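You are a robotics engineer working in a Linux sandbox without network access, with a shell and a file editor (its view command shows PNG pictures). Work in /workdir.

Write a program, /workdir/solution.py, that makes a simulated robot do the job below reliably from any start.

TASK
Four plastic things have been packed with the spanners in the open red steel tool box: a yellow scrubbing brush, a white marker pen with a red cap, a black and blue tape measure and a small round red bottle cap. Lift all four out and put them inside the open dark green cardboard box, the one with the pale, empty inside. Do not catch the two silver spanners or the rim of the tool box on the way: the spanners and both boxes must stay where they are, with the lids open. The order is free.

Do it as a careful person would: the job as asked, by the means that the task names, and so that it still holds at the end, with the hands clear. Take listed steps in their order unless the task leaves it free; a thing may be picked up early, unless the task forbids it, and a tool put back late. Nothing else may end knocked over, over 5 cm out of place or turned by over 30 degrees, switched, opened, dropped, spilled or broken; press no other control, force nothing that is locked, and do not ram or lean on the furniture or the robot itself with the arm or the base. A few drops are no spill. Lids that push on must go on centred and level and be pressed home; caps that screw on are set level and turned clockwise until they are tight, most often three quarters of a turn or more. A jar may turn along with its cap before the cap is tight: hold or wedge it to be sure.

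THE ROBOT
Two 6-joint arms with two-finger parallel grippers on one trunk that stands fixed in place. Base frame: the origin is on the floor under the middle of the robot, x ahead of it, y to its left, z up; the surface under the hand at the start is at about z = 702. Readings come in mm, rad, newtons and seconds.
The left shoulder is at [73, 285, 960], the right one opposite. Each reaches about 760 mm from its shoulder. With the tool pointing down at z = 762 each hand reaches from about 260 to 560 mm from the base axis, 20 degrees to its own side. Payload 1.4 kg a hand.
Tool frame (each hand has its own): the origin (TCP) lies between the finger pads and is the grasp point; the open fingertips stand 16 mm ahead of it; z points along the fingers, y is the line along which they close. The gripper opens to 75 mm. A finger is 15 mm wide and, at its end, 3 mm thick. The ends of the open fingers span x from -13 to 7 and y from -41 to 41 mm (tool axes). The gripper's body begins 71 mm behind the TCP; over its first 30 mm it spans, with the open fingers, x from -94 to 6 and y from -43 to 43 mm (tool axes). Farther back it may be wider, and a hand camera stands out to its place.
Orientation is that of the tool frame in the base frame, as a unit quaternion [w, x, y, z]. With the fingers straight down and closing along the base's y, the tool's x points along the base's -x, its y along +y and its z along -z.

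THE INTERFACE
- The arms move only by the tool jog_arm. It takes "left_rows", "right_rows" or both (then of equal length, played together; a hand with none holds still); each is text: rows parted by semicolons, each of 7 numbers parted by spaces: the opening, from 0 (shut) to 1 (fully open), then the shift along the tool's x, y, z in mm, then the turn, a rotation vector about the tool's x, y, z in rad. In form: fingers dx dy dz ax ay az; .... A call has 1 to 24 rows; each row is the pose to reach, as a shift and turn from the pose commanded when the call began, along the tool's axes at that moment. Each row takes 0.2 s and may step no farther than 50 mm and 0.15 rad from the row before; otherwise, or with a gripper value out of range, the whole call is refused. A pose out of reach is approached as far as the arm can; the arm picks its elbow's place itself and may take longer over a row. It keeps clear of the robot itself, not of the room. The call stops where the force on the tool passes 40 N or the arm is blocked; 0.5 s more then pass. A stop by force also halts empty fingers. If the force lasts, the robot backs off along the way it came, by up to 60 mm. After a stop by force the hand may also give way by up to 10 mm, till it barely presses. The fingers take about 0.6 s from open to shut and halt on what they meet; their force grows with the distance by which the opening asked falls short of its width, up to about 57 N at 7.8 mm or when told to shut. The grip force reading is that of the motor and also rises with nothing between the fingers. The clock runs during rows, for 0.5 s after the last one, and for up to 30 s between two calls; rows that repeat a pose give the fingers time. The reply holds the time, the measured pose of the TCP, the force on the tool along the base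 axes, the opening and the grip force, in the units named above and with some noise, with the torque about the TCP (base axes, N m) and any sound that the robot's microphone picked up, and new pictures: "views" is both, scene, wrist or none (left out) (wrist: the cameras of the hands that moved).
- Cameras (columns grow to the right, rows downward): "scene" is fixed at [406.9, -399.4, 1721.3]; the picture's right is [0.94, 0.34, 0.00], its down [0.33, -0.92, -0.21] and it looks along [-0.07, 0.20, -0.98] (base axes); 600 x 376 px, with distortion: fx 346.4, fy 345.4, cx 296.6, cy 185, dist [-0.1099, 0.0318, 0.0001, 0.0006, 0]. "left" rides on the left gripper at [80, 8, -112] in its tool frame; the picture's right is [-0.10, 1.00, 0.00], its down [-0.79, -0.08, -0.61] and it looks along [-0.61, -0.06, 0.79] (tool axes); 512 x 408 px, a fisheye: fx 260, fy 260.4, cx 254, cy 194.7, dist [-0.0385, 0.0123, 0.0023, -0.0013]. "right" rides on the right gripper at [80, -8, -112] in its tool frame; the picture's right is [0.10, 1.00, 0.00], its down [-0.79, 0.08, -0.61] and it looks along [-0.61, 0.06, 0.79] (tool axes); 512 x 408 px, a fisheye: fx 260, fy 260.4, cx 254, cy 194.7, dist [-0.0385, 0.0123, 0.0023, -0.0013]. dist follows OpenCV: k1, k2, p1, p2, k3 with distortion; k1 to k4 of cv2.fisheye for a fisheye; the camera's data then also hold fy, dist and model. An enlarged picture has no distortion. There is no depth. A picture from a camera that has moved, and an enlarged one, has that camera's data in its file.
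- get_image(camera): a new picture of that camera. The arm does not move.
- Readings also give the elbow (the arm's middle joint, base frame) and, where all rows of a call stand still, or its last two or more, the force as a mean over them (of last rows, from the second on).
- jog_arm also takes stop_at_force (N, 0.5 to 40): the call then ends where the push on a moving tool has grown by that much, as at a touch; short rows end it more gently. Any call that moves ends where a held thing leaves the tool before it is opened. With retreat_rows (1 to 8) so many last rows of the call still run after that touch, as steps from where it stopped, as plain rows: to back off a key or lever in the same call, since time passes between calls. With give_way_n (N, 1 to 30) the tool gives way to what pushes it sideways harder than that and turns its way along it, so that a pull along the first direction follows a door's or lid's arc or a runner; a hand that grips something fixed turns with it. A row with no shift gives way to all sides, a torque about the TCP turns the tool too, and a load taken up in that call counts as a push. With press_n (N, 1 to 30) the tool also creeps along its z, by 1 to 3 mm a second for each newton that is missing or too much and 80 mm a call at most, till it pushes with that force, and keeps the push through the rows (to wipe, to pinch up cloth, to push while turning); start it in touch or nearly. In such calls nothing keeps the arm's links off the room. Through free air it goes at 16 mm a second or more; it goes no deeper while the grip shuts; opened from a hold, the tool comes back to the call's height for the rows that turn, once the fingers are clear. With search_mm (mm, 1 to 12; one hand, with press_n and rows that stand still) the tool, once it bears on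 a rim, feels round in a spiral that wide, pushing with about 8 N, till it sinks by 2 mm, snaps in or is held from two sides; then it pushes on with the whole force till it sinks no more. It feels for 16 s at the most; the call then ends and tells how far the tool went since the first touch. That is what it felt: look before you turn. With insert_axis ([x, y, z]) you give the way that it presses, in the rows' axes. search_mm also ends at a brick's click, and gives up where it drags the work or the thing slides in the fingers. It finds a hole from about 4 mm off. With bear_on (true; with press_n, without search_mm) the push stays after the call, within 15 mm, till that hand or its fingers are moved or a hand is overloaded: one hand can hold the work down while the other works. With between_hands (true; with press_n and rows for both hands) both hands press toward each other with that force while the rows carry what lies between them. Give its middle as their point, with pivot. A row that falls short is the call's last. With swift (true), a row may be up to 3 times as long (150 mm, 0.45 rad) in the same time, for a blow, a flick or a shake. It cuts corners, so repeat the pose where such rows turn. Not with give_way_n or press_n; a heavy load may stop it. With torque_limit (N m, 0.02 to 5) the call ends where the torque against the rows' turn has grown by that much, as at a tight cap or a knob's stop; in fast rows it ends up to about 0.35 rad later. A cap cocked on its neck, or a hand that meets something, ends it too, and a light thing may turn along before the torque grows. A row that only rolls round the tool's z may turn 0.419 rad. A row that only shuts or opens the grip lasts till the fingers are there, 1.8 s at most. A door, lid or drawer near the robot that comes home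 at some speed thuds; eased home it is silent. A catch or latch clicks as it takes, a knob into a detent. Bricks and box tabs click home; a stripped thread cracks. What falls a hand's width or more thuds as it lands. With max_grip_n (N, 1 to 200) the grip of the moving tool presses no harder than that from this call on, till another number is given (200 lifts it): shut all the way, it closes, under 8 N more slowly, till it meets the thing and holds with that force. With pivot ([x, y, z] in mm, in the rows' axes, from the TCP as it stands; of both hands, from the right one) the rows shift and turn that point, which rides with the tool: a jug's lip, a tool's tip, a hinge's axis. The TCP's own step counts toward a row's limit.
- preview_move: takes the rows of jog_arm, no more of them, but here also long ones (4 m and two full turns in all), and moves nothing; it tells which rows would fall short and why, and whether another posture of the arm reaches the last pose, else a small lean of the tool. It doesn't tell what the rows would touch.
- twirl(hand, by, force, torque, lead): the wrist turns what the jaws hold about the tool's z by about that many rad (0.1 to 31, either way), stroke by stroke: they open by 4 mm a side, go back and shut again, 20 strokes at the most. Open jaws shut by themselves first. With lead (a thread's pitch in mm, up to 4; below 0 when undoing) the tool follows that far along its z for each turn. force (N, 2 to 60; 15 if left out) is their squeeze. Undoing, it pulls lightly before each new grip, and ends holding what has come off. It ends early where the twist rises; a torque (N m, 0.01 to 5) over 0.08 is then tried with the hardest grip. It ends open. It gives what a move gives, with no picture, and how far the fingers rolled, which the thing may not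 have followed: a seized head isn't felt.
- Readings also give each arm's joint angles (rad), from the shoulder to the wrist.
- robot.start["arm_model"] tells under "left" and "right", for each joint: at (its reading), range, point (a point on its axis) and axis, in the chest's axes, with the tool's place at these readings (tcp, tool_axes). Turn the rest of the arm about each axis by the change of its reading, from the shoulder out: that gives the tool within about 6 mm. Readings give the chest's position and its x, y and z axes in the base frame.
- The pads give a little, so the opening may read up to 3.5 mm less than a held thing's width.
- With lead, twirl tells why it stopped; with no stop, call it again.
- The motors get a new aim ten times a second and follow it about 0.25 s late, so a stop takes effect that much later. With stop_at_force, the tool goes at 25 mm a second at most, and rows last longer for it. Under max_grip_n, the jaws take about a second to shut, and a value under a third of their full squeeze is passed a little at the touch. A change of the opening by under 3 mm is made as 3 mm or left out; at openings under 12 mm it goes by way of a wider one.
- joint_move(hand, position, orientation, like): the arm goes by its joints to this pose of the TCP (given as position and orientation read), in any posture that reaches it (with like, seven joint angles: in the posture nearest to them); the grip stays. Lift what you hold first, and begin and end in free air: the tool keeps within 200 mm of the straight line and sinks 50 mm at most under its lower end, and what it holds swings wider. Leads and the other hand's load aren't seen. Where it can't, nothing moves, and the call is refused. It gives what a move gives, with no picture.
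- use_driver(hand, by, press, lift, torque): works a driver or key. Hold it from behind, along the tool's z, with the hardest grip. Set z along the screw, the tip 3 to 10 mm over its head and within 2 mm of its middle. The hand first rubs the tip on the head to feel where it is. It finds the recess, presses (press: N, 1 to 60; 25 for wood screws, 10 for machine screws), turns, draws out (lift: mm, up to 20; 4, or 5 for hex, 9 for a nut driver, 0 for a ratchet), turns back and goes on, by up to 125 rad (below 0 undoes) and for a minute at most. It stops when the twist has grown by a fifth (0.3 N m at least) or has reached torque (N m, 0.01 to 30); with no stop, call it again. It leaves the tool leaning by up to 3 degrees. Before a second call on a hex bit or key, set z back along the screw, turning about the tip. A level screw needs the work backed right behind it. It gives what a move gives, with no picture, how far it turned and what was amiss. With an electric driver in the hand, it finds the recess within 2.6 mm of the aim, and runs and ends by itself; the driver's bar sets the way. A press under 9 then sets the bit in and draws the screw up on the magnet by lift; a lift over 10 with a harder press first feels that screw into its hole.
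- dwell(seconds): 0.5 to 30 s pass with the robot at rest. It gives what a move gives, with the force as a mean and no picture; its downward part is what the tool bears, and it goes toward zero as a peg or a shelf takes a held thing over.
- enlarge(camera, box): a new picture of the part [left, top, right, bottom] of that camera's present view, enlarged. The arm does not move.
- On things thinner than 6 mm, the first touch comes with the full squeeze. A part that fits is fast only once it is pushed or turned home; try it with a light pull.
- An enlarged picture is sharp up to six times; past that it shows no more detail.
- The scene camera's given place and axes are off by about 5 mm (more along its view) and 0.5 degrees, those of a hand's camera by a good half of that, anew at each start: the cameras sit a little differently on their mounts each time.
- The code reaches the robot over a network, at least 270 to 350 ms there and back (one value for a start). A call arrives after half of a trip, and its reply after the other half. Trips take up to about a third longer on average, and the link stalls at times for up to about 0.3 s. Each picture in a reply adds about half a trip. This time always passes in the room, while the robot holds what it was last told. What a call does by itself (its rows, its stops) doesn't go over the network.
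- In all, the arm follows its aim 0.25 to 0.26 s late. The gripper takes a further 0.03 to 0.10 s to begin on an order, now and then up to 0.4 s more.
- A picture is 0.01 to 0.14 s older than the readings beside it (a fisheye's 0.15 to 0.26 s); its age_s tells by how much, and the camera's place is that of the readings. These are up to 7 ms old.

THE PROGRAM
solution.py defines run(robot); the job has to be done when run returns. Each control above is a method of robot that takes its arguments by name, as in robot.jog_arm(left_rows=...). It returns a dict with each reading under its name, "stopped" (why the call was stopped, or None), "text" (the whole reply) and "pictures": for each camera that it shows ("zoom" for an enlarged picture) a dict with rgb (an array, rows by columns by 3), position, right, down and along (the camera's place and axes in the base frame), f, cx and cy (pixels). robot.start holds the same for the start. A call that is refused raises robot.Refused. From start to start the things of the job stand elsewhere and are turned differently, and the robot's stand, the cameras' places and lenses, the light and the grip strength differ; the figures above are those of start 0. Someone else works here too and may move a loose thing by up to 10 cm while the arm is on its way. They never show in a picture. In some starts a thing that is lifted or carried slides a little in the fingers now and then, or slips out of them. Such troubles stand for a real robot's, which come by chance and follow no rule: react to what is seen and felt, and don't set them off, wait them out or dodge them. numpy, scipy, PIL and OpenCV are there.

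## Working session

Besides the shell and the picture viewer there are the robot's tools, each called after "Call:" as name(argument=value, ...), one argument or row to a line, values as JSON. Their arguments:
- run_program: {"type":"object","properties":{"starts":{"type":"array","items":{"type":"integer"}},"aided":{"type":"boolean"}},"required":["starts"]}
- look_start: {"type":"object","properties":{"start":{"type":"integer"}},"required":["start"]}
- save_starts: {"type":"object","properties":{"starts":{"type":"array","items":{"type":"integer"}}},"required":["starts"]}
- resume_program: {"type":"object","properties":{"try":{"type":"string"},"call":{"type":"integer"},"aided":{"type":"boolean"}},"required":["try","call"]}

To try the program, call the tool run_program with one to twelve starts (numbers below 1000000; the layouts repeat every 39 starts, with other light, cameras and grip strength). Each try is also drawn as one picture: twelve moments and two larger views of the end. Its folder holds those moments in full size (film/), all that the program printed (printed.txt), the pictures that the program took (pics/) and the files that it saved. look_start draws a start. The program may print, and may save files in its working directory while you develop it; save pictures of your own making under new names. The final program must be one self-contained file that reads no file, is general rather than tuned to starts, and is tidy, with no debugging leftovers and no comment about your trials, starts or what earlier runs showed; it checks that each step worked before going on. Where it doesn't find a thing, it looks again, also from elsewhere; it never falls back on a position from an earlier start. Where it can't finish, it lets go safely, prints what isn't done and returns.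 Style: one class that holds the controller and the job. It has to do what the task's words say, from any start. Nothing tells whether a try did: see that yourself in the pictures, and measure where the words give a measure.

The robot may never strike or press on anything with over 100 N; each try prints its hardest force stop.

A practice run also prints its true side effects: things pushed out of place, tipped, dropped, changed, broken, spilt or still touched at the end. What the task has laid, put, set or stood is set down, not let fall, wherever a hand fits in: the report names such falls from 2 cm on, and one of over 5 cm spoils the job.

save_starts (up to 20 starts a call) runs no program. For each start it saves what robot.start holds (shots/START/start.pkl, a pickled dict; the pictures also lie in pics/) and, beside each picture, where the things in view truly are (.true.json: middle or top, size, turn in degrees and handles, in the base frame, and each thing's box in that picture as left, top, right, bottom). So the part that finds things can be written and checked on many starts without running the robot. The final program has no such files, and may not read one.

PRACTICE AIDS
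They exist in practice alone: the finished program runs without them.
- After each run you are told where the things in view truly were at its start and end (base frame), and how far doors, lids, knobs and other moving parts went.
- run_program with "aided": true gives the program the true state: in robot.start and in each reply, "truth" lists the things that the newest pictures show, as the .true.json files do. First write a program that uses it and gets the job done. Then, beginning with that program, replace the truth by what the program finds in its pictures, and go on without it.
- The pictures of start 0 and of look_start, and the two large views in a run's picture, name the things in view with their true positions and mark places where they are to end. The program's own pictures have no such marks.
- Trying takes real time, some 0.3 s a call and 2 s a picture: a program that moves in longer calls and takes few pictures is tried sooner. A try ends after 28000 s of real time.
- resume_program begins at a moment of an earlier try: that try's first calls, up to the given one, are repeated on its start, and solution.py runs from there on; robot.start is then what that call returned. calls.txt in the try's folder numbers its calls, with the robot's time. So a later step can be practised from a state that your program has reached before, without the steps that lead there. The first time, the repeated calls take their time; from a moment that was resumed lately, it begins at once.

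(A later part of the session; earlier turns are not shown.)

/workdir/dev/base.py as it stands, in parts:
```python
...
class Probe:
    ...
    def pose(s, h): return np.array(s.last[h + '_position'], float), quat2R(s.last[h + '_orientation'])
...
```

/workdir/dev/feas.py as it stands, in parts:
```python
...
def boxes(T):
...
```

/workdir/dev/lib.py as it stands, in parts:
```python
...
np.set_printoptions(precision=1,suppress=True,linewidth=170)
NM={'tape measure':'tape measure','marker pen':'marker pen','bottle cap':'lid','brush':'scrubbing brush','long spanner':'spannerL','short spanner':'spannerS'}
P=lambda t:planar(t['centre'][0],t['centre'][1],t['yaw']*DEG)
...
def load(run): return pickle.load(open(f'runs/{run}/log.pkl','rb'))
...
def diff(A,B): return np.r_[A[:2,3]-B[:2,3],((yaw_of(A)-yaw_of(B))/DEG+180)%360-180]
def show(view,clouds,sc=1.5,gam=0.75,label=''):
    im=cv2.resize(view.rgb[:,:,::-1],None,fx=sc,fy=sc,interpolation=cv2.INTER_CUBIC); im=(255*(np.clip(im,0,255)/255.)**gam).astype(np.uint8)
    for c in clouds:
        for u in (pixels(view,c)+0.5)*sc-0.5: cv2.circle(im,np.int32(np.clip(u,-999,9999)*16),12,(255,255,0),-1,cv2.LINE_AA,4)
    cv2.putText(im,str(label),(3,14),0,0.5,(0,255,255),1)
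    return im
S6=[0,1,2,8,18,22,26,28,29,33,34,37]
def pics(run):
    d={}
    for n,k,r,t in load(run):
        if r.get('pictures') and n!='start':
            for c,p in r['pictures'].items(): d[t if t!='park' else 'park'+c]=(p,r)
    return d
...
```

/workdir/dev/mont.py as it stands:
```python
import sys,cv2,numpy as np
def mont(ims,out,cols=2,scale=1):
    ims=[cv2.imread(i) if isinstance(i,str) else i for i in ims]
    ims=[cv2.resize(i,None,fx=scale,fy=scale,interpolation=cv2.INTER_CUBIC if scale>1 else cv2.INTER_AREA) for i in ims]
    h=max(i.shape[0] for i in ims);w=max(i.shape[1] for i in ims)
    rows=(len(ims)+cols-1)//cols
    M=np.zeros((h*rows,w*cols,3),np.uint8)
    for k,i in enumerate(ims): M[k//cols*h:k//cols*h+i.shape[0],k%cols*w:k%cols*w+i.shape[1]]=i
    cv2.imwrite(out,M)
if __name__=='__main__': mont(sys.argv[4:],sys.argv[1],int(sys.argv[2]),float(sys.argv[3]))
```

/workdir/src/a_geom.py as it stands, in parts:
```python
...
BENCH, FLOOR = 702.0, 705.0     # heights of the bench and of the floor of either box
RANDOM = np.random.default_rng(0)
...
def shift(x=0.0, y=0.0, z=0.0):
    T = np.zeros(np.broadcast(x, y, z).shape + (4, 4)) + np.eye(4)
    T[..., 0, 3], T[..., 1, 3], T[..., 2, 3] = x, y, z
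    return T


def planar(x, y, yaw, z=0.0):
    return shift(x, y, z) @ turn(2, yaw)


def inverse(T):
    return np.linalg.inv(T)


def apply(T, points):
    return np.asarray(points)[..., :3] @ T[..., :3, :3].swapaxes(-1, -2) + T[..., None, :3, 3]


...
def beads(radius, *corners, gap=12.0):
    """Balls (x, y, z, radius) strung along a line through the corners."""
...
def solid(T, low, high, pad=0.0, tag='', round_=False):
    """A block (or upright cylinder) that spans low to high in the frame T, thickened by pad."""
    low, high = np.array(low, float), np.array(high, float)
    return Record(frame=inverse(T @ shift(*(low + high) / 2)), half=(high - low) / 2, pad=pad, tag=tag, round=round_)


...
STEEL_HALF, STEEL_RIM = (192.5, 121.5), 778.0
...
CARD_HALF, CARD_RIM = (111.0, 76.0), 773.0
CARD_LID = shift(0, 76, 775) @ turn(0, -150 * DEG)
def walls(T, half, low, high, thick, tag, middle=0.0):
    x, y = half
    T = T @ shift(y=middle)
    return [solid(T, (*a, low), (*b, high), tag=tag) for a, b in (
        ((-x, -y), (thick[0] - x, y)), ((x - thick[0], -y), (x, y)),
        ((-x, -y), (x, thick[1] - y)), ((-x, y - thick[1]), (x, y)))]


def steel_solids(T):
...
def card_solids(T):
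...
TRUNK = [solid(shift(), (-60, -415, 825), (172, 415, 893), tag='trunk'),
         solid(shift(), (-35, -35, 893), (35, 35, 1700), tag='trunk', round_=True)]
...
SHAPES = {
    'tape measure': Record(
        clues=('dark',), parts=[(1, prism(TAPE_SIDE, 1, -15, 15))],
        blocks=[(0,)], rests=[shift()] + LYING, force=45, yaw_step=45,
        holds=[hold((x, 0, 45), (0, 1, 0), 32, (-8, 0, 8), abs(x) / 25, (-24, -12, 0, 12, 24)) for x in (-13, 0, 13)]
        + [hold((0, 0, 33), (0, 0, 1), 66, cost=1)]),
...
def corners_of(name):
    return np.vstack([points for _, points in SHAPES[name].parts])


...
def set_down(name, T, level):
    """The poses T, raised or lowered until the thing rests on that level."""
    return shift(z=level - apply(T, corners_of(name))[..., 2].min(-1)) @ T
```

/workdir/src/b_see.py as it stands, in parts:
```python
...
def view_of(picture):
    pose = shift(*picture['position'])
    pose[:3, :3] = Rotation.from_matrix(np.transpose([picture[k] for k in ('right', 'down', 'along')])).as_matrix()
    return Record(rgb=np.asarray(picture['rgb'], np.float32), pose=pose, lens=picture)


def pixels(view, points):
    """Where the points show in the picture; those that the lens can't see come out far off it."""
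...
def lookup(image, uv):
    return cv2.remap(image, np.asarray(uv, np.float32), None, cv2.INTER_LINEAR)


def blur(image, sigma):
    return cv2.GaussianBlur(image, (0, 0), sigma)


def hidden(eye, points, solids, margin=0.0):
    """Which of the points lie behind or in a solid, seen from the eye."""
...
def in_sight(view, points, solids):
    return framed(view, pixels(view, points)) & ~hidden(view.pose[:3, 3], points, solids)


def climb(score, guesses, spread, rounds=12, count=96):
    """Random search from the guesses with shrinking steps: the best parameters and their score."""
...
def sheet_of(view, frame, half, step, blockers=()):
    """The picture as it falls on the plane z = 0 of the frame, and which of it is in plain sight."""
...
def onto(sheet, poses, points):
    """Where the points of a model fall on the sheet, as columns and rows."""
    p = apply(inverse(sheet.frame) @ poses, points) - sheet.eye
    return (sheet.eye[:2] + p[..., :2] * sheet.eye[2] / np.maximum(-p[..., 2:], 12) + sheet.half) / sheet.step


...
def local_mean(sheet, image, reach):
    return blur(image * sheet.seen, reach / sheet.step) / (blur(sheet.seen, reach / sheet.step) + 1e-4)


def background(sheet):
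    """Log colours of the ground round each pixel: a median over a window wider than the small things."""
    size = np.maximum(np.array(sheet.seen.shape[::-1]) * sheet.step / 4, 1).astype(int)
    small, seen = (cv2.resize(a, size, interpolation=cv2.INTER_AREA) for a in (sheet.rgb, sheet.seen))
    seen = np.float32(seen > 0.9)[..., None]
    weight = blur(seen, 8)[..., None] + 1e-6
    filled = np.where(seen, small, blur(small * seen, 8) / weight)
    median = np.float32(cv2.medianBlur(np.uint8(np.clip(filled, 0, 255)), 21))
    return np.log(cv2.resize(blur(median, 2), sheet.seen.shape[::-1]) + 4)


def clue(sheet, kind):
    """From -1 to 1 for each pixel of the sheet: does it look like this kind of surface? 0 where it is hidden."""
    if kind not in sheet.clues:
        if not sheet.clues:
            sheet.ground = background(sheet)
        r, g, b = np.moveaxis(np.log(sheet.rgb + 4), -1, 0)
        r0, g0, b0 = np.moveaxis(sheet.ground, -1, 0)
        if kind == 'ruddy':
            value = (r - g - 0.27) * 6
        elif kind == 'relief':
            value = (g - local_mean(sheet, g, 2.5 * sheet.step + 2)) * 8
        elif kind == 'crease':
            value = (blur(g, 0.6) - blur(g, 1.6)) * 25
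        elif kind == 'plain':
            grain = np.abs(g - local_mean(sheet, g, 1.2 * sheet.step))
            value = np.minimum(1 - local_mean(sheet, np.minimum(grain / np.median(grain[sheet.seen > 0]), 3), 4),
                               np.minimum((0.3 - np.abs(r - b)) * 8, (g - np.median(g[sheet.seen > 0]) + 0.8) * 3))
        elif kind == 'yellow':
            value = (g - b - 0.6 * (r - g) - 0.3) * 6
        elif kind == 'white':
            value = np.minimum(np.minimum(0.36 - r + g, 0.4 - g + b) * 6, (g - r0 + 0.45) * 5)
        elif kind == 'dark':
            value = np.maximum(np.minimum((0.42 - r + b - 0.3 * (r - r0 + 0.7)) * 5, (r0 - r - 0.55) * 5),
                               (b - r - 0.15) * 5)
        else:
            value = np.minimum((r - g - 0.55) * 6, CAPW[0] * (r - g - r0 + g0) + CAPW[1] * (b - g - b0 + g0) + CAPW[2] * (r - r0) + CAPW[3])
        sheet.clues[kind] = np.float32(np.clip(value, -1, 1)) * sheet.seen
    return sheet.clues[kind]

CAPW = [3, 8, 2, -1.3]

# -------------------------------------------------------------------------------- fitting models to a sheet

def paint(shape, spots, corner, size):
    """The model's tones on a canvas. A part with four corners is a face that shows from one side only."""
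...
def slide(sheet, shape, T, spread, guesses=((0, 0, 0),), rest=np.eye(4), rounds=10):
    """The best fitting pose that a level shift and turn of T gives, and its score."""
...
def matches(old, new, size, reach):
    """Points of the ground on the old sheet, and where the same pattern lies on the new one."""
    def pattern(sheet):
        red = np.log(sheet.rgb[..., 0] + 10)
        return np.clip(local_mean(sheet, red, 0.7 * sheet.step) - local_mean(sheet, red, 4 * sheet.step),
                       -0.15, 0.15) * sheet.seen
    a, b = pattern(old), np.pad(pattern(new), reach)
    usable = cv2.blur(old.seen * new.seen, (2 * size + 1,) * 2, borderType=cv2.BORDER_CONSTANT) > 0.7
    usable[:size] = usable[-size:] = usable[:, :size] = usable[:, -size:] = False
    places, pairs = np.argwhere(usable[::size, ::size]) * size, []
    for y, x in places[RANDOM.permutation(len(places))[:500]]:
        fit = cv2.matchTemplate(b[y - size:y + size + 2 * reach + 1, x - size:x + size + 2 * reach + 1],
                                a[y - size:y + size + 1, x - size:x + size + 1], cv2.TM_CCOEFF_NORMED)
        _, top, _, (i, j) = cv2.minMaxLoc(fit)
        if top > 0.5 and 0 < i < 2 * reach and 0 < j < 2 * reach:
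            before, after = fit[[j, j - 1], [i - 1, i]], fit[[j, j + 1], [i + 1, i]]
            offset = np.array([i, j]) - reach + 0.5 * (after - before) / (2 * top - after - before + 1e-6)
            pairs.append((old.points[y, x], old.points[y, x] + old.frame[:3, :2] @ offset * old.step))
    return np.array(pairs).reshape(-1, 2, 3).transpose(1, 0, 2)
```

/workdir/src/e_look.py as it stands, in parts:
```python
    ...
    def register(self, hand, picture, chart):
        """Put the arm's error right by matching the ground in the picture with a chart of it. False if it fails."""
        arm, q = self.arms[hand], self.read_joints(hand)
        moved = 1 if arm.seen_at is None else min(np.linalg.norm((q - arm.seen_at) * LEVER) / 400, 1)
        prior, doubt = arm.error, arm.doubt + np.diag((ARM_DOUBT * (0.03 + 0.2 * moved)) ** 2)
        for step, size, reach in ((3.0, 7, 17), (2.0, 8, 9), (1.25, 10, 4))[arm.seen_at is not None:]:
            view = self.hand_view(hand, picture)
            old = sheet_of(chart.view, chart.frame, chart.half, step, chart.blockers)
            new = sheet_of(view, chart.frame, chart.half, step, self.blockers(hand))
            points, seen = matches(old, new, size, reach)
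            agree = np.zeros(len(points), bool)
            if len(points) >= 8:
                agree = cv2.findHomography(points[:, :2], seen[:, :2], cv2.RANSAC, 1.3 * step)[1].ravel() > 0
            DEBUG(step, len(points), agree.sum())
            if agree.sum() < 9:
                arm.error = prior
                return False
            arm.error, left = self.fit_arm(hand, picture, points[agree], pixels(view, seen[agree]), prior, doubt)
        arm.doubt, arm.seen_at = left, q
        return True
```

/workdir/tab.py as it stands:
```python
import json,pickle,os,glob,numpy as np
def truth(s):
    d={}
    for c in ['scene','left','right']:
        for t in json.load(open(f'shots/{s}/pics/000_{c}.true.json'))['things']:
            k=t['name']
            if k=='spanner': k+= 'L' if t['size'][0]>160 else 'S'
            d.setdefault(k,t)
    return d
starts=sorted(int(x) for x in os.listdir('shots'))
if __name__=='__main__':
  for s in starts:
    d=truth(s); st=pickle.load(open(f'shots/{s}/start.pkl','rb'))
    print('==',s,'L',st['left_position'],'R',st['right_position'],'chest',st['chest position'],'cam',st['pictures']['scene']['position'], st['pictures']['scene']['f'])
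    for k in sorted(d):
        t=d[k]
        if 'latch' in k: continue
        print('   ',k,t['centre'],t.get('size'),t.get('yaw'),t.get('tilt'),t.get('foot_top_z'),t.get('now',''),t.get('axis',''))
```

```bash
cd /workdir; python - <<'E'
p='src/b_see.py';s=open(p).read()
s=s.replace("places, pairs = np.argwhere(usable[::size, ::size]) * size, []","places, pairs = np.argwhere(usable[::5, ::5]) * 5, []")
s=s.replace("borderType=cv2.BORDER_CONSTANT) > 0.7","borderType=cv2.BORDER_CONSTANT) > 0.6")
open(p,'w').write(s)
p='src/e_look.py';s=open(p).read()
s=s.replace("((3.0, 7, 17), (2.0, 8, 9), (1.25, 10, 4))[arm.seen_at is not None:]","((2.5, 8, 20 if arm.seen_at is None else 11), (1.8, 8, 5), (1.25, 10, 3))")
s=s.replace("agree.sum() < 9","agree.sum() < 14")
open(p,'w').write(s)
E
python dev/t_reg.py | cut -c1-62 | awk '{printf "%-64s", $0; if (NR%2==0) print ""}'
cat > dev/t_show.py <<'E'
from lib import *
H=pickle.load(open('v/handviews.pkl','rb'));ims=[]
for s in map(int,sys.argv[2:]):
    v,bl,th,st,cd,h,T,ok=H[s,sys.argv[1]]
    cl=[apply(T,corners_of(k)) for k,T in th.items()]+[apply(cd,beads(0,*[(x,y,z) for x,y in ((-111,-76),(111,-76),(111,76),(-111,76),(-111,-76))])[:,:3]) for z in (705,773)]
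    ims.append(show(v,cl,1,0.7,s))
mont(ims,'v/a.png',3)
E
python dev/t_show.py over 0 1 2 8 18 22 26 28 37
```

```text
0 r view  1 79/97 243/251 455/476  d [ 6.   3.1 -5.1] [-1.8 -0  0 r bottl 1 46/55 112/113 269/271  d [ 4.9  1.3 -1.4] [-0.1  0  
0 r brush 1 96/123 250/260 471/490 d [-2.   2.1  1.6] [-0.7  0  0 r over  1 43/68 121/146 192/218  d [-4.1 -4.4 -1.4] [-0.1  0  
1 r view  1 76/95 270/278 478/483  d [11.9 -5.  -8.2] [-0.  -2  1 r bottl 1 72/81 160/163 415/416  d [-4.8  1.5 -2. ] [-0.3 -0  
1 r brush 1 73/77 183/190 463/480  d [-3.5  3.9  0.3] [-0.6 -0  1 r over  0 10/22                  d [0. 0. 0.] [-0. -0.  0.]   
2 r view  1 117/125 315/330 436/473 d [-9.3  3.4  4.5] [-0.9    2 r bottl 1 63/67 167/171 369/371  d [ 4.3 -7.5 -2.7] [-0.   0  
2 r brush 1 61/68 134/156 347/379  d [-2.6 -0.6 -3.4] [-0.6 -0  2 r over  1 116/175 327/370 368/382 d [ 4.6 13.6  5.5] [-1.2    
8 r view  1 105/107 312/315 454/475 d [-11.3  -7.8  11.3] [ 0.  8 r bottl 1 54/57 151/154 323/337  d [ 2.9  0.2 -3.3] [ 0.  -0  
8 r brush 1 51/51 140/153 280/284  d [-2.9 -2.6 -7.7] [-0.8  0  8 r over  1 19/47 54/86 100/115    d [4.9 2.6 2.5] [ 0.3 -0.8   
18 r view  1 54/91 192/215 452/463  d [ -0.3 -15.7  -4.7] [ 3.  18 r marke 1 42/46 112/123 240/248  d [-2.3 -9.8 -3.4] [-1.4 -  
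18 r brush 1 49/57 143/159 292/302  d [-3.2  4.2 -0.8] [-0.4 -  18 r over  1 88/161 209/256 209/219 d [4.5 5.1 5.5] [ 0.8 -0.3  
22 r view  1 62/80 290/304 473/480  d [-5.2 16.8 -0.1] [ 0.9 -  22 r bottl 1 60/67 152/170 368/379  d [4.  2.6 1.3] [ 0.5 -0.3  
22 r brush 1 33/44 161/179 426/452  d [-3.9  0.3 -1.2] [-0.5    22 r over  1 32/67 58/120 141/175   d [2.7 9.  2.8] [-1.2  0.2  
26 r view  1 64/83 221/229 440/458  d [ 1.4 -6.6 -2.2] [ 0.8 -  26 r marke 1 40/42 109/117 244/254  d [-3.3 -3.  -1.7] [-1.  -  
26 r brush 1 50/56 128/145 277/298  d [-1.6  4.  -0.2] [-0.1 -  26 r over  1 104/129 235/244 351/355 d [2.9 0.7 1. ] [-0.8  0.  
28 r view  1 23/52 160/166 383/393  d [ 10.    6.1 -15.1] [ 1.  28 r marke 1 32/41 134/139 351/359  d [ 3.2 13.   6.7] [ 0.4 -  
28 r brush 1 66/78 165/175 396/414  d [-2.3  2.  -1. ] [-0.4 -  28 r over  1 78/93 160/163 353/353  d [ 0.1  3.4 -1.6] [-0.2 -  
29 r view  1 86/131 310/315 487/490 d [  6.5 -13.2  -5.4] [ 2.  29 r bottl 1 36/45 114/118 274/275  d [-6.1  1.7 -4.5] [-0.2 -  
29 r brush 1 66/66 118/121 284/289  d [-0.  -2.7 -2.8] [-0.4    33 l view  1 96/110 304/317 480/490 d [1.9 3.7 2. ] [-0.7 -0.5  
33 l marke 1 83/97 220/238 448/471  d [ 0.4 -1.8 -0.8] [-0.3 -  33 l brush 1 71/71 170/170 362/363  d [-1.5  3.  -0.4] [-0.3 -  
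34 l view  1 98/108 291/296 470/489 d [-0.5 -3.9  1.2] [-1.9    34 l bottl 1 26/26 91/96 245/251    d [1.3 4.9 1.6] [ 1.1 -0.2  
34 l brush 1 72/72 171/179 377/389  d [-3.2 -2.3 -1.5] [-0.4    37 r view  1 122/124 292/305 463/473 d [ 5.  -8.7 -1. ] [-1.2   
37 r bottl 1 53/54 167/168 420/425  d [ 4.1 -1.7 -0.7] [ 0.8    37 r brush 1 94/94 219/222 487/487  d [-2.6  2.7 -0.4] [-0.3 -  
37 r over  1 106/166 247/309 278/313 d [-1.8 -0.6 -1.5] [-0.3   
```

View /workdir/v/a.png

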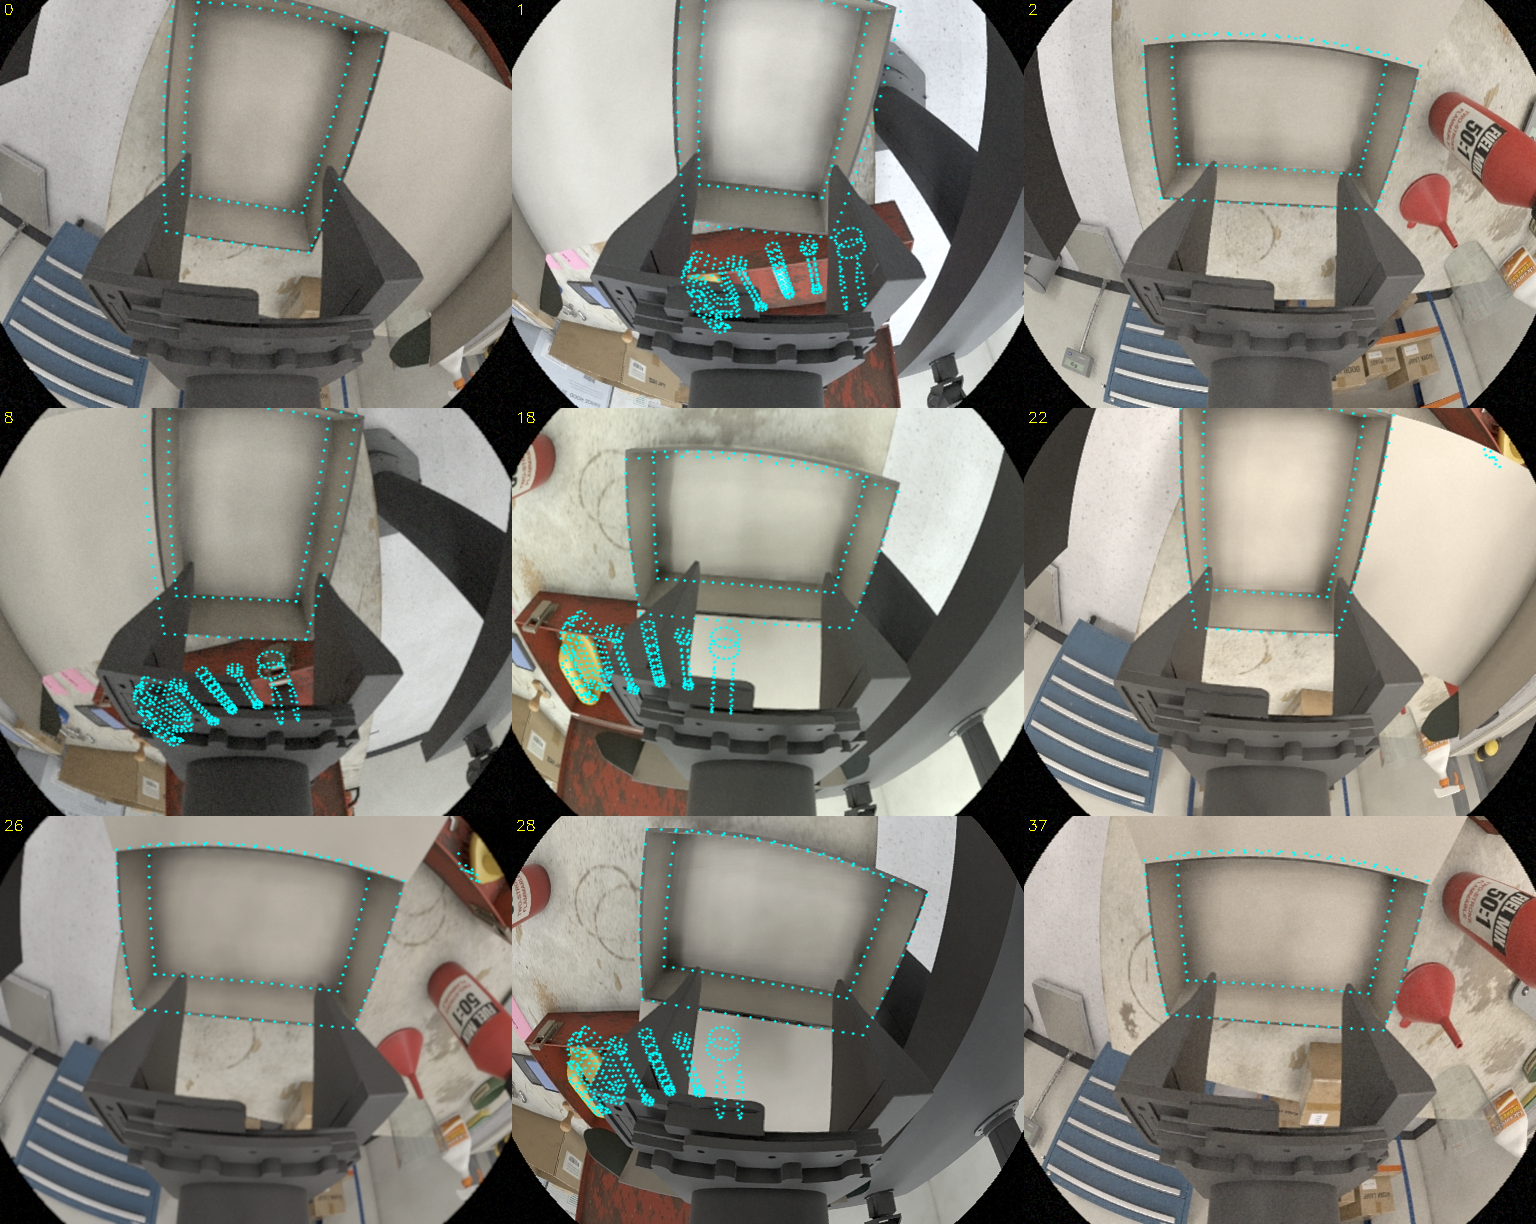

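```bash
cd /workdir; cat >> src/b_see.py <<'E'


# ---------------------------------------------------------------------------------------------- fitting edges

def edges(*lines, gap=5.0):
    """Points along the lines, each paired with a point a little farther on."""
    strings = [beads(0, *line, gap=gap)[:, :3] for line in lines]
    return np.stack([np.vstack([s[:-1] for s in strings]), np.vstack([s[1:] for s in strings])])


def oblong(x, y, z):
    return [(-x, -y, z), (x, -y, z), (x, y, z), (-x, y, z), (-x, -y, z)]


CARD_EDGES = edges(oblong(110.5, 75.5, CARD_RIM), oblong(105.5, 73, FLOOR + 1),
                   apply(CARD_LID, [(-111, 0, -1.5), (-111, -153, -1.5), (111, -153, -1.5), (111, 0, -1.5)]))


def trace(view, model, T, blockers, spread):
    """The pose near T at which the model's edges lie on edges of the picture, and the share that does.
    spread: how far to look along x, y, z and in turn (as a shift at the model's rim)."""
    model = model[:, in_sight(view, apply(T, model.mean(0)), blockers)]
    if model.shape[1] < 12:
        return T, 0.0
    shade = blur(np.log(view.rgb + 12), 0.8)
    gy, gx = np.gradient(shade, axis=(0, 1))
    tensor = np.dstack([(a * b).mean(-1) for a, b in ((gx, gx), (gx, gy), (gy, gy))])
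    scale = view.lens['f'] / np.linalg.norm(apply(T, model[0]) - view.pose[:3, 3], axis=1).mean()
    spread = np.array(spread) / [1, 1, 1, np.abs(model[..., :2]).max()]
    x, y = np.moveaxis(np.diff(pixels(view, apply(T, model.swapaxes(0, 1))), axis=1)[:, 0], -1, 0)
    across = np.stack([y * y, -2 * x * y, x * x], -1) / (x * x + y * y + 1e-6)[:, None]

    def poses(p):
        return T @ planar(p[..., 0], p[..., 1], p[..., 3], p[..., 2])

    def strength(p):
        energy = lookup(smooth, pixels(view, apply(poses(p), model.mean(0))))
        crossing = (energy * across).sum(-1)
        lead = np.sqrt(np.maximum(crossing, 0)) - np.sqrt(np.maximum(energy[..., 0] + energy[..., 2] - crossing, 0))
        return lead / (np.abs(lead) + 0.025)

    best = RANDOM.uniform(-1, 1, (400, 4)) * spread
    for width in (0.25, 0.1):
        smooth = blur(tensor, max(width * spread[0] * scale, 1))
        best = climb(lambda p: strength(p).mean(1), best, spread * 1.5 * width, 10)[0]
    return poses(best), (strength(best[None]) > 0.2).mean()
E
cat > dev/t_trace.py <<'E'
from lib import *
B=pickle.load(open('v/boxes.pkl','rb'));H=pickle.load(open('v/handviews.pkl','rb'));ims=[]
for s in S6:
    d=pics(f'006_start{s}');A=B[s];T=truth(s);vc=view_of(d['card'][0]);t=time.time()
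    X=A['steel']@inverse(P(T['red tool box']));C=X@P(T['green brake pad box'])
    K=A['card']
    for i in range(2): K,q=trace(vc,CARD_EDGES,K,TRUNK+card_solids(K)[:4]*0+[solid(K,(-111,-76,700),(111,-74.5,771)),solid(K,(-111,74.5,700),(111,76,771)),solid(K,(-111,-76,700),(-107,76,771)),solid(K,(107,-76,700),(111,76,771))],(12,12,0,12))
    r=f'{s} old {diff(A["card"],C)} new {diff(K,C)} {q:.2f} {time.time()-t:.1f}s';A['card1']=K
    if s in (0,8,33): ims.append(show(vc,[apply(K,CARD_EDGES[0])],0.85,0.7,s))
    if (s,'over') in H:
        v,bl,th,st,cd,h,T1,ok=H[s,'over'];bl=[b for b in bl if b.tag[:4]!='card']+[solid(K,(-111,-76,700),(111,-74.5,771)),solid(K,(-111,74.5,700),(111,76,771)),solid(K,(-111,-76,700),(-107,76,771)),solid(K,(107,-76,700),(111,76,771))]
        K2,q=trace(v,CARD_EDGES,K,bl,(14,14,10,8));r+=f' | hand {diff(K2,K)} z {K2[2,3]:.1f} {q:.2f}'
        r+=' wrong '+' '.join(f'{trace(v,CARD_EDGES,K@planar(*p),bl,(14,14,10,8))[1]:.2f}' for p in ((40,0,0),(0,40,0),(-50,-50,0),(70,0,0)))
        if s in (1,8,18): ims.append(show(v,[apply(K2,CARD_EDGES[0])],1,0.7,s))
    print(r)
mont(ims,'v/a.png',3);pickle.dump(B,open('v/boxes.pkl','wb'))
E
python dev/t_trace.py
```

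```text
0 old [ 0.6 -4.4 -0.7] new [ 3.8 -2.2 -0.7] 0.90 0.5s | hand [-2.8  0.2  0.1] z 2.9 0.92 wrong 0.79 0.63 0.77 0.47
1 old [0.5 2.1 0. ] new [ 2.4  2.4 -0.1] 0.95 0.5s | hand [ 1.3 -3.6 -0.1] z -1.1 0.93 wrong 0.72 0.71 0.48 0.68
2 old [1.2 5.2 0.1] new [1.8 4.7 0.5] 0.93 0.4s | hand [ 0.4 -2.  -0. ] z -1.4 0.90 wrong 0.84 0.88 0.73 0.60
8 old [ 5.  -8.5 -0.8] new [-0.8 -5.1 -0.5] 0.88 0.4s | hand [-0.7 -0.6 -0.3] z 0.4 0.92 wrong 0.70 0.80 0.57 0.69
18 old [2.1 7.5 0.2] new [3.7 1.7 0.6] 0.90 0.6s | hand [-0.4 -1.5 -0.4] z -0.5 0.93 wrong 0.73 0.95 0.34 0.65
22 old [ 0.1  7.5 -0.5] new [-0.3  5.5  0.3] 0.93 0.6s | hand [ 0.6  1.9 -0.1] z -0.9 0.94 wrong 0.77 0.88 0.63 0.56
26 old [-0.1 -0.8 -0.1] new [ 1.   1.1 -0.2] 0.84 0.5s | hand [-0.6 -1.7  0.1] z 1.6 0.98 wrong 0.65 0.90 0.58 0.69
28 old [ 1.7  4.  -1. ] new [-0.6  3.2 -0.2] 0.91 0.4s | hand [ 1.3 -1.6  0.1] z 2.7 0.94 wrong 0.77 0.95 0.46 0.71
29 old [-1.6 -0.1 -0.2] new [-3.4 -0.8  0.6] 0.88 0.5s
33 old [13.9  7.4  6.4] new [ 0.2  1.3 -0. ] 0.94 0.4s
34 old [ 6.1  3.6 -0.3] new [ 1.8  5.3 -0.4] 0.94 0.5s
37 old [1.2 0.9 0.5] new [ 1.  -0.1  0.6] 0.89 0.4s | hand [ 1.6 -0.5  0. ] z 0.5 0.91 wrong 0.83 0.82 0.64 0.61
```

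View /workdir/v/a.png

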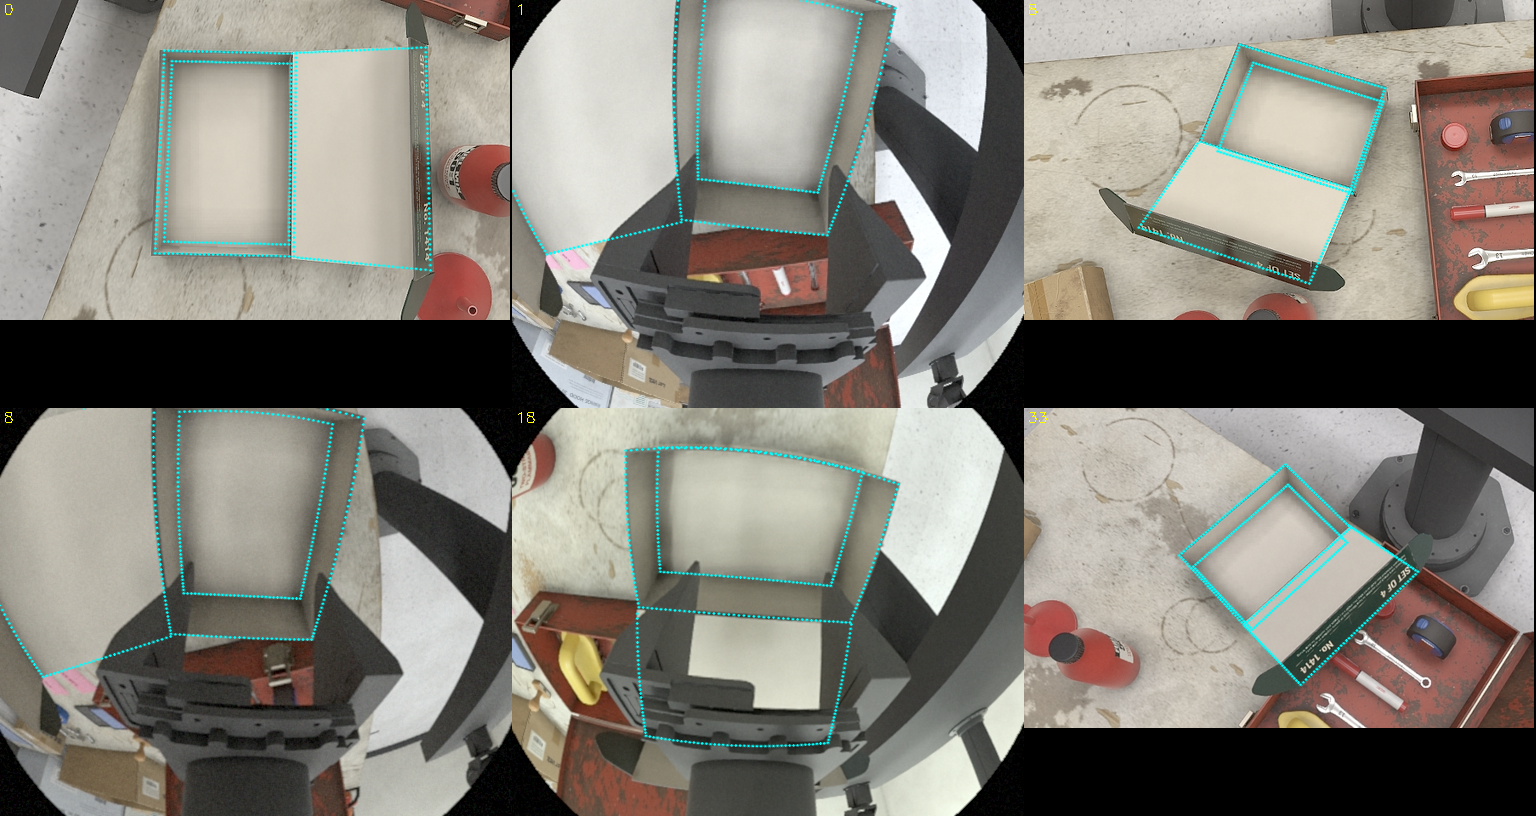

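```bash
cd /workdir; cat > dev/t_clue.py <<'E'
from lib import *
B=pickle.load(open('v/boxes.pkl','rb'));H=pickle.load(open('v/handviews.pkl','rb'));S=[]
STEEL_EDGES=edges(oblong(191.5,120.5,778),oblong(190,119,706),gap=8)
for s in S6:
    d=pics(f'006_start{s}');A=B[s];T=truth(s);vs=view_of(d['steel'][0]);st=A['steel'];cd=A['card1']
    bl=TRUNK+card_solids(cd)+steel_solids(st)
    st1,q=trace(vs,STEEL_EDGES,st,TRUNK+card_solids(cd)+walls(st,(192.5,121.5),702,775,(1.5,1.5),''),(6,6,0,6))
    sh=sheet_of(vs,st@shift(z=FLOOR),STEEL_HALF,1.,bl);X=st@inverse(P(T['red tool box']))
    e=[]
    for k in ('long spanner','marker pen','brush'):
        T0=set_down(k,X@P(T[NM[k]]),FLOOR);T1=slide(sh,SHAPES[k],T0,2)[0];e.append(diff(T1,T0))
    m=np.mean(e,0);print(s,'trace',diff(st1,st),f'{q:.2f}','things',*e)
    X=shift(*m[:2])@X;th={k:set_down(k,X@P(T[v]),FLOOR) for k,v in NM.items() if v in T};A['true']=th;A['steel1']=st1
    S.append((s,'scene',sh,th))
    for tag in ('view','bottle cap','marker pen','brush'):
        if (s,tag) in H:
            v,bl,*_=H[s,tag];S.append((s,tag,sheet_of(v,st@shift(z=FLOOR),STEEL_HALF,1.,bl),th))
pickle.dump(S,open('v/sheets.pkl','wb'));pickle.dump(B,open('v/boxes.pkl','wb'))
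ims=[]
for s,tag,sh,th in S:
    if tag in('view',) :
        im=(255*(np.clip(sh.rgb[:,:,::-1],0,255)/255)**0.6*(0.55+0.45*sh.seen[:,:,None])).astype(np.uint8).copy()
        for k,T in th.items():
            for u in onto(sh,T,corners_of(k)): cv2.circle(im,np.int32(u*16),8,(255,255,0),-1,cv2.LINE_AA,4)
        im=im[::-1].copy();cv2.putText(im,str(s),(3,14),0,0.5,(0,255,255),1);ims.append(im)
mont(ims,'v/a.png',4)
E
python dev/t_clue.py
```

```text
0 trace [ 1.7 -0.8  0.1] 1.00 things [ 1.5  1.6 -1. ] [ 2.3 -0.1  0. ] [ 2.4 -0.2  0.2]
1 trace [0.5 1.2 0.1] 0.99 things [ 0.7  3.5 -0.7] [ 2.5  1.8 -0. ] [ 2.5  2.  -0.2]
2 trace [ 2.   1.3 -0.2] 1.00 things [ 1.2  2.3 -0.8] [ 2.9  1.7 -0.7] [ 1.2  0.7 -0.3]
8 trace [ 0.6 -0.2  0.3] 0.99 things [0.3 2.3 0. ] [ 0.7  0.9 -0.1] [ 2.1 -0.  -0.2]
18 trace [1.6 0.5 0.6] 1.00 things [ 0.9  2.6 -0. ] [2.9 1.8 0.4] [1.4 2.  0.3]
22 trace [-2.8  5.9  0.2] 0.99 things [-2.7  5.3 -0.6] [-0.4  3.  -0.2] [-2.3  4.2 -0.7]
26 trace [0.2 1.8 0.1] 0.99 things [-0.1  2.5 -1.1] [ 2.1 -0.7 -0.2] [ 2.2  1.2 -0.2]
28 trace [ 1.2  2.2 -0.1] 0.99 things [ 0.1  2.1 -0.1] [ 1.5  0.8 -0.4] [ 0.7  1.7 -0.5]
29 trace [-0.   1.   0.1] 0.99 things [-1.4  0.4 -0.6] [-1.   1.7 -0. ] [-1.2  0.9  0.3]
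33 trace [-1.6  1.5  0.2] 1.00 things [-1.8  2.  -0. ] [-0.4 -0.  -0.2] [-1.5  1.7 -0.3]
34 trace [3.2 1.5 0.2] 0.99 things [ 1.6  3.3 -0.1] [ 3.2  3.5 -0.1] [ 2.   3.1 -0.6]
37 trace [1.  1.3 0.1] 0.99 things [ 0.7  1.8 -0. ] [ 2.  -1.3 -0.1] [ 0.9  0.8 -0.3]
```

View /workdir/v/a.png

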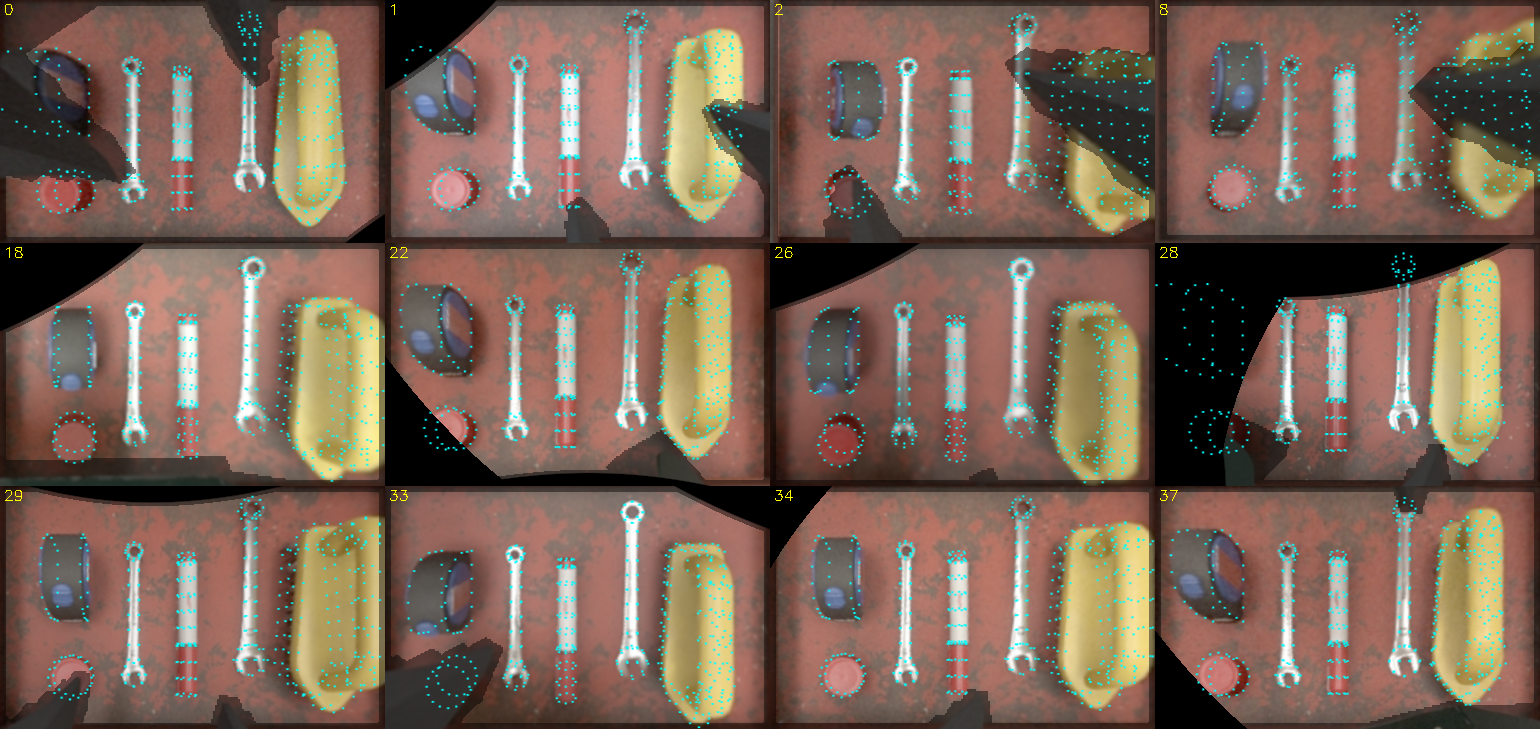

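```bash
cd /workdir; cat > dev/t_clue2.py <<'E'
from lib import *
S=pickle.load(open('v/sheets.pkl','rb'))
def mask(sh,k,T,parts=None):
    shp=SHAPES[k];sp=Record(parts=[(1 if parts is None or i in parts else 0,p) for i,(t,p) in enumerate(shp.parts)],clues=('x',))
    return paint(sp,onto(sh,T,corners_of(k)),0,sh.seen.shape[::-1])[...,0]>0
er=lambda m,n=5:cv2.erode(np.uint8(m),np.ones((n,n)))>0
di=lambda m,n=5:cv2.dilate(np.uint8(m),np.ones((n,n)))>0
D={'cap':[],'tape':[],'pen':[],'floor':[],'near':[]}
for s,tag,sh,th in S:
    g0=background(sh);l=np.log(sh.rgb+4);r,g,b=np.moveaxis(l,-1,0);r0,g0,b0=np.moveaxis(g0,-1,0)
    F=np.dstack([r-g,b-g,r-g-r0+g0,b-g-b0+g0,r-r0,r])
    M={k:mask(sh,k,T) for k,T in th.items()};anyy=di(np.any(list(M.values()),0));seen=sh.seen>0
    oth=lambda k:~np.any([m for n,m in M.items() if n!=k],0)
    for n,m in (('cap',er(M.get('bottle cap',anyy&False))&oth('bottle cap')),('tape',er(M['tape measure'])&oth('tape measure')),('pen',er(mask(sh,'marker pen',th['marker pen'],(1,)))&oth('marker pen')),('floor',~anyy),('near',di(M['tape measure'],21)&~anyy)):
        D[n].append((s,tag,F[m&seen]))
np.set_printoptions(precision=2)
for n in D:
    for tg in (True,False):
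        x=np.vstack([f for s,t,f in D[n] if (t=='scene')==tg]);print(n,'scene' if tg else 'hand ',len(x),*[np.percentile(c,[5,50,95]) for c in x.T])
for s,t,f in D['cap']:
    if len(f)>200 and s in(1,18,26,28,33,37):
        fl=[x for a,b,x in D['floor'] if (a,b)==(s,t)][0];print(s,t[:5],np.median(f,0),'floor p80',np.percentile(fl,80,axis=0)[:2])
def logit(pos,neg,cols):
    X=np.r_[pos,neg][:,cols];X=np.c_[X,np.ones(len(X))];y=np.r_[np.ones(len(pos)),np.zeros(len(neg))];w0=np.where(y,1/len(pos),3/len(neg));w=np.zeros(X.shape[1])
    for _ in range(25):
        p=1/(1+np.exp(-X@w));w+=np.linalg.solve((X.T*(w0*p*(1-p)))@X+1e-5*np.eye(len(w)),X.T@(w0*(y-p))-1e-5*w)
    z=X@w;print(cols,w,'hit',(z[y>0]>0).mean().round(2),'false',(z[y==0]>0).mean().round(3))
cat=lambda n,k=1:np.vstack([f[::k] for s,t,f in D[n]])
for cols in ([0,1,2,3,4],[2,3,4],[2,3]): logit(np.r_[cat('cap'),cat('pen')],cat('floor',20),cols)
for cols in ([0,1,2,3,4],[0,1,4],[0,4]): logit(cat('tape',3),np.r_[cat('floor',60),cat('near',3)],cols)
E
python dev/t_clue2.py
```

```text
cap scene 11984 [0.54 0.77 1.33] [-0.3  -0.07 -0.01] [0.   0.22 0.75] [-0.16  0.08  0.1 ] [-0.32  0.4   0.5 ] [4.31 5.26 5.38]
cap hand  28656 [0.57 0.87 1.66] [-0.38 -0.08  0.02] [0.03 0.28 1.06] [-0.22  0.07  0.11] [-0.44  0.4   0.53] [4.14 4.99 5.25]
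tape scene 33256 [-0.17  0.08  0.45] [-0.17 -0.07  0.39] [-0.56 -0.32 -0.01] [-0.05  0.03  0.48] [-1.08 -0.46 -0.02] [3.56 4.1  4.45]
tape hand  163851 [-0.13  0.16  0.65] [-0.25 -0.07  0.44] [-0.48 -0.2   0.2 ] [-0.28 -0.01  0.46] [-1.34 -0.46  0.41] [2.75 3.64 4.39]
pen scene 8377 [0.58 0.96 1.18] [-0.16 -0.09 -0.02] [0.02 0.41 0.65] [-0.    0.06  0.11] [-0.09  0.21  0.43] [4.62 5.06 5.35]
pen hand  23894 [0.56 0.94 1.21] [-0.18 -0.09 -0.01] [0.02 0.38 0.69] [-0.03  0.06  0.12] [-0.12  0.24  0.47] [4.47 4.88 5.19]
floor scene 650015 [0.25 0.58 0.7 ] [-0.22 -0.16 -0.09] [-0.22  0.04  0.19] [-0.04  0.    0.19] [-0.47 -0.03  0.2 ] [4.26 4.78 5.08]
floor hand  1260352 [0.25 0.6  0.78] [-0.29 -0.18 -0.09] [-0.21  0.06  0.29] [-0.1  -0.    0.27] [-0.52 -0.03  0.26] [3.96 4.57 4.93]
near scene 27704 [0.34 0.62 0.69] [-0.21 -0.15  0.01] [-0.11  0.12  0.21] [-0.07 -0.02  0.12] [-0.26  0.08  0.32] [4.33 4.75 5.04]
near hand  74674 [0.37 0.67 0.88] [-0.34 -0.18 -0.04] [-0.1   0.14  0.33] [-0.23 -0.06  0.06] [-0.44  0.14  0.49] [3.78 4.51 4.88]
1 scene [ 0.62 -0.01  0.09  0.09  0.44  5.3 ] floor p80 [ 0.65 -0.09]
1 view [0.62 0.02 0.12 0.09 0.43 5.28] floor p80 [ 0.61 -0.06]
1 bottl [0.71 0.01 0.22 0.09 0.42 5.14] floor p80 [ 0.66 -0.07]
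1 brush [ 1.16 -0.07  0.61  0.02  0.04  4.81] floor p80 [ 0.66 -0.08]
18 view [ 0.79 -0.16  0.12  0.07  0.28  4.7 ] floor p80 [ 0.59 -0.15]
26 scene [ 1.18 -0.1   0.45  0.04  0.42  4.89] floor p80 [ 0.66 -0.13]
26 view [ 1.33 -0.12  0.51  0.06  0.47  4.63] floor p80 [ 0.67 -0.13]
28 scene [ 0.88 -0.15  0.2   0.02  0.19  4.31] floor p80 [ 0.65 -0.13]
33 scene [ 0.97 -0.07  0.43  0.02  0.11  4.71] floor p80 [ 0.62 -0.09]
37 scene [ 0.92 -0.08  0.36  0.07  0.4   5.37] floor p80 [ 0.64 -0.15]
37 view [ 0.81 -0.08  0.16  0.08  0.38  5.15] floor p80 [ 0.7  -0.16]
37 bottl [ 0.86 -0.08  0.3   0.08  0.5   5.07] floor p80 [ 0.73 -0.15]
37 brush [ 1.01 -0.1   0.28  0.06  0.37  5.04] floor p80 [ 0.73 -0.16]
[0, 1, 2, 3, 4] [ 30.25  41.08  -5.47   1.81   5.39 -16.57] hit 0.95 false 0.003
[2, 3, 4] [13.92  6.29 10.79 -5.39] hit 0.86 false 0.033
[2, 3] [ 9.5   1.43 -2.68] hit 0.55 false 0.05
[0, 1, 2, 3, 4] [ -8.82  29.3    2.16 -29.92  -4.34   4.42] hit 0.91 false 0.028
[0, 1, 4] [-6.38  3.02 -2.26  1.34] hit 0.82 false 0.039
[0, 4] [-7.37 -2.22  1.41] hit 0.8 false 0.048
```

```bash
cd /workdir; python - <<'E'
p='src/b_see.py';s=open(p).read()
a=s.index('def background(');b=s.index('# -------------------------------------------------------------------------------- fitting models')
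new='''def clue(sheet, kind):
    """From -1 to 1 for each pixel of the sheet: does it look like this kind of surface? 0 where it is hidden."""
    def usual(image, percent):
        return np.percentile(image[sheet.seen >= sheet.seen.max()][::7], percent)

    if kind not in sheet.clues:
        r, g, b = np.moveaxis(np.log(sheet.rgb + 4), -1, 0)
        if kind == 'ruddy':
            value = (r - g - 0.27) * 6
        elif kind == 'relief':
            value = (g - local_mean(sheet, g, 2.5 * sheet.step + 2)) * 8
        elif kind == 'crease':
            value = (blur(g, 0.6) - blur(g, 1.6)) * 25
        elif kind == 'plain':
            grain = np.abs(g - local_mean(sheet, g, 1.2 * sheet.step))
            value = np.minimum(1 - local_mean(sheet, np.minimum(grain / (usual(grain, 50) + 1e-4), 3), 4),
                               np.minimum((0.3 - np.abs(r - b)) * 8, (g - usual(g, 50) + 0.8) * 3))
        elif kind == 'yellow':
            value = (g - b - 0.6 * (r - g) - 0.3) * 6
        elif kind == 'white':
            value = np.minimum(np.minimum(0.36 - r + g, 0.4 - g + b) * 6, (g - usual(r, 50) + 0.4) * 5)
        elif kind == 'dark':
            value = np.maximum(np.minimum((0.38 - r + g + 0.8 * (b - g)) * 6, (usual(r, 70) - r - 0.35) * 5),
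                               (b - r - 0.15) * 5)
        else:       # red plastic is a cooler and brighter red than the paint of the tool box
            tint = 0.6 * (r - g) + b - g
            value = np.minimum((r - g - 0.4) * 6, 18 * (tint - max(usual(tint, 80), 0.2)) - 1.7
                               + 2.2 * np.clip(r - local_mean(sheet, r, 30), -0.3, 0.5))
        sheet.clues[kind] = np.float32(np.clip(value, -1, 1)) * sheet.seen
    return sheet.clues[kind]


'''
s=s[:a]+new+s[b:];open(p,'w').write(s)
E
cat > dev/t_clue3.py <<'E'
from lib import *
S=pickle.load(open('v/sheets.pkl','rb'));ims=[]
for s,tag,sh,th in S:
    sh.clues={}
    if tag in ('scene','view') or (tag=='bottle cap'):
        c=np.dstack([clue(sh,k) for k in ('dark','white','red')]);im=np.uint8(c*127+128)[::-1,:230].copy();cv2.putText(im,f'{s} {tag}',(3,14),0,0.5,(0,255,255),1);ims.append(im)
mont(ims,'v/a.png',8,0.85)
E
python dev/t_clue3.py
```

```text
(no output)
```

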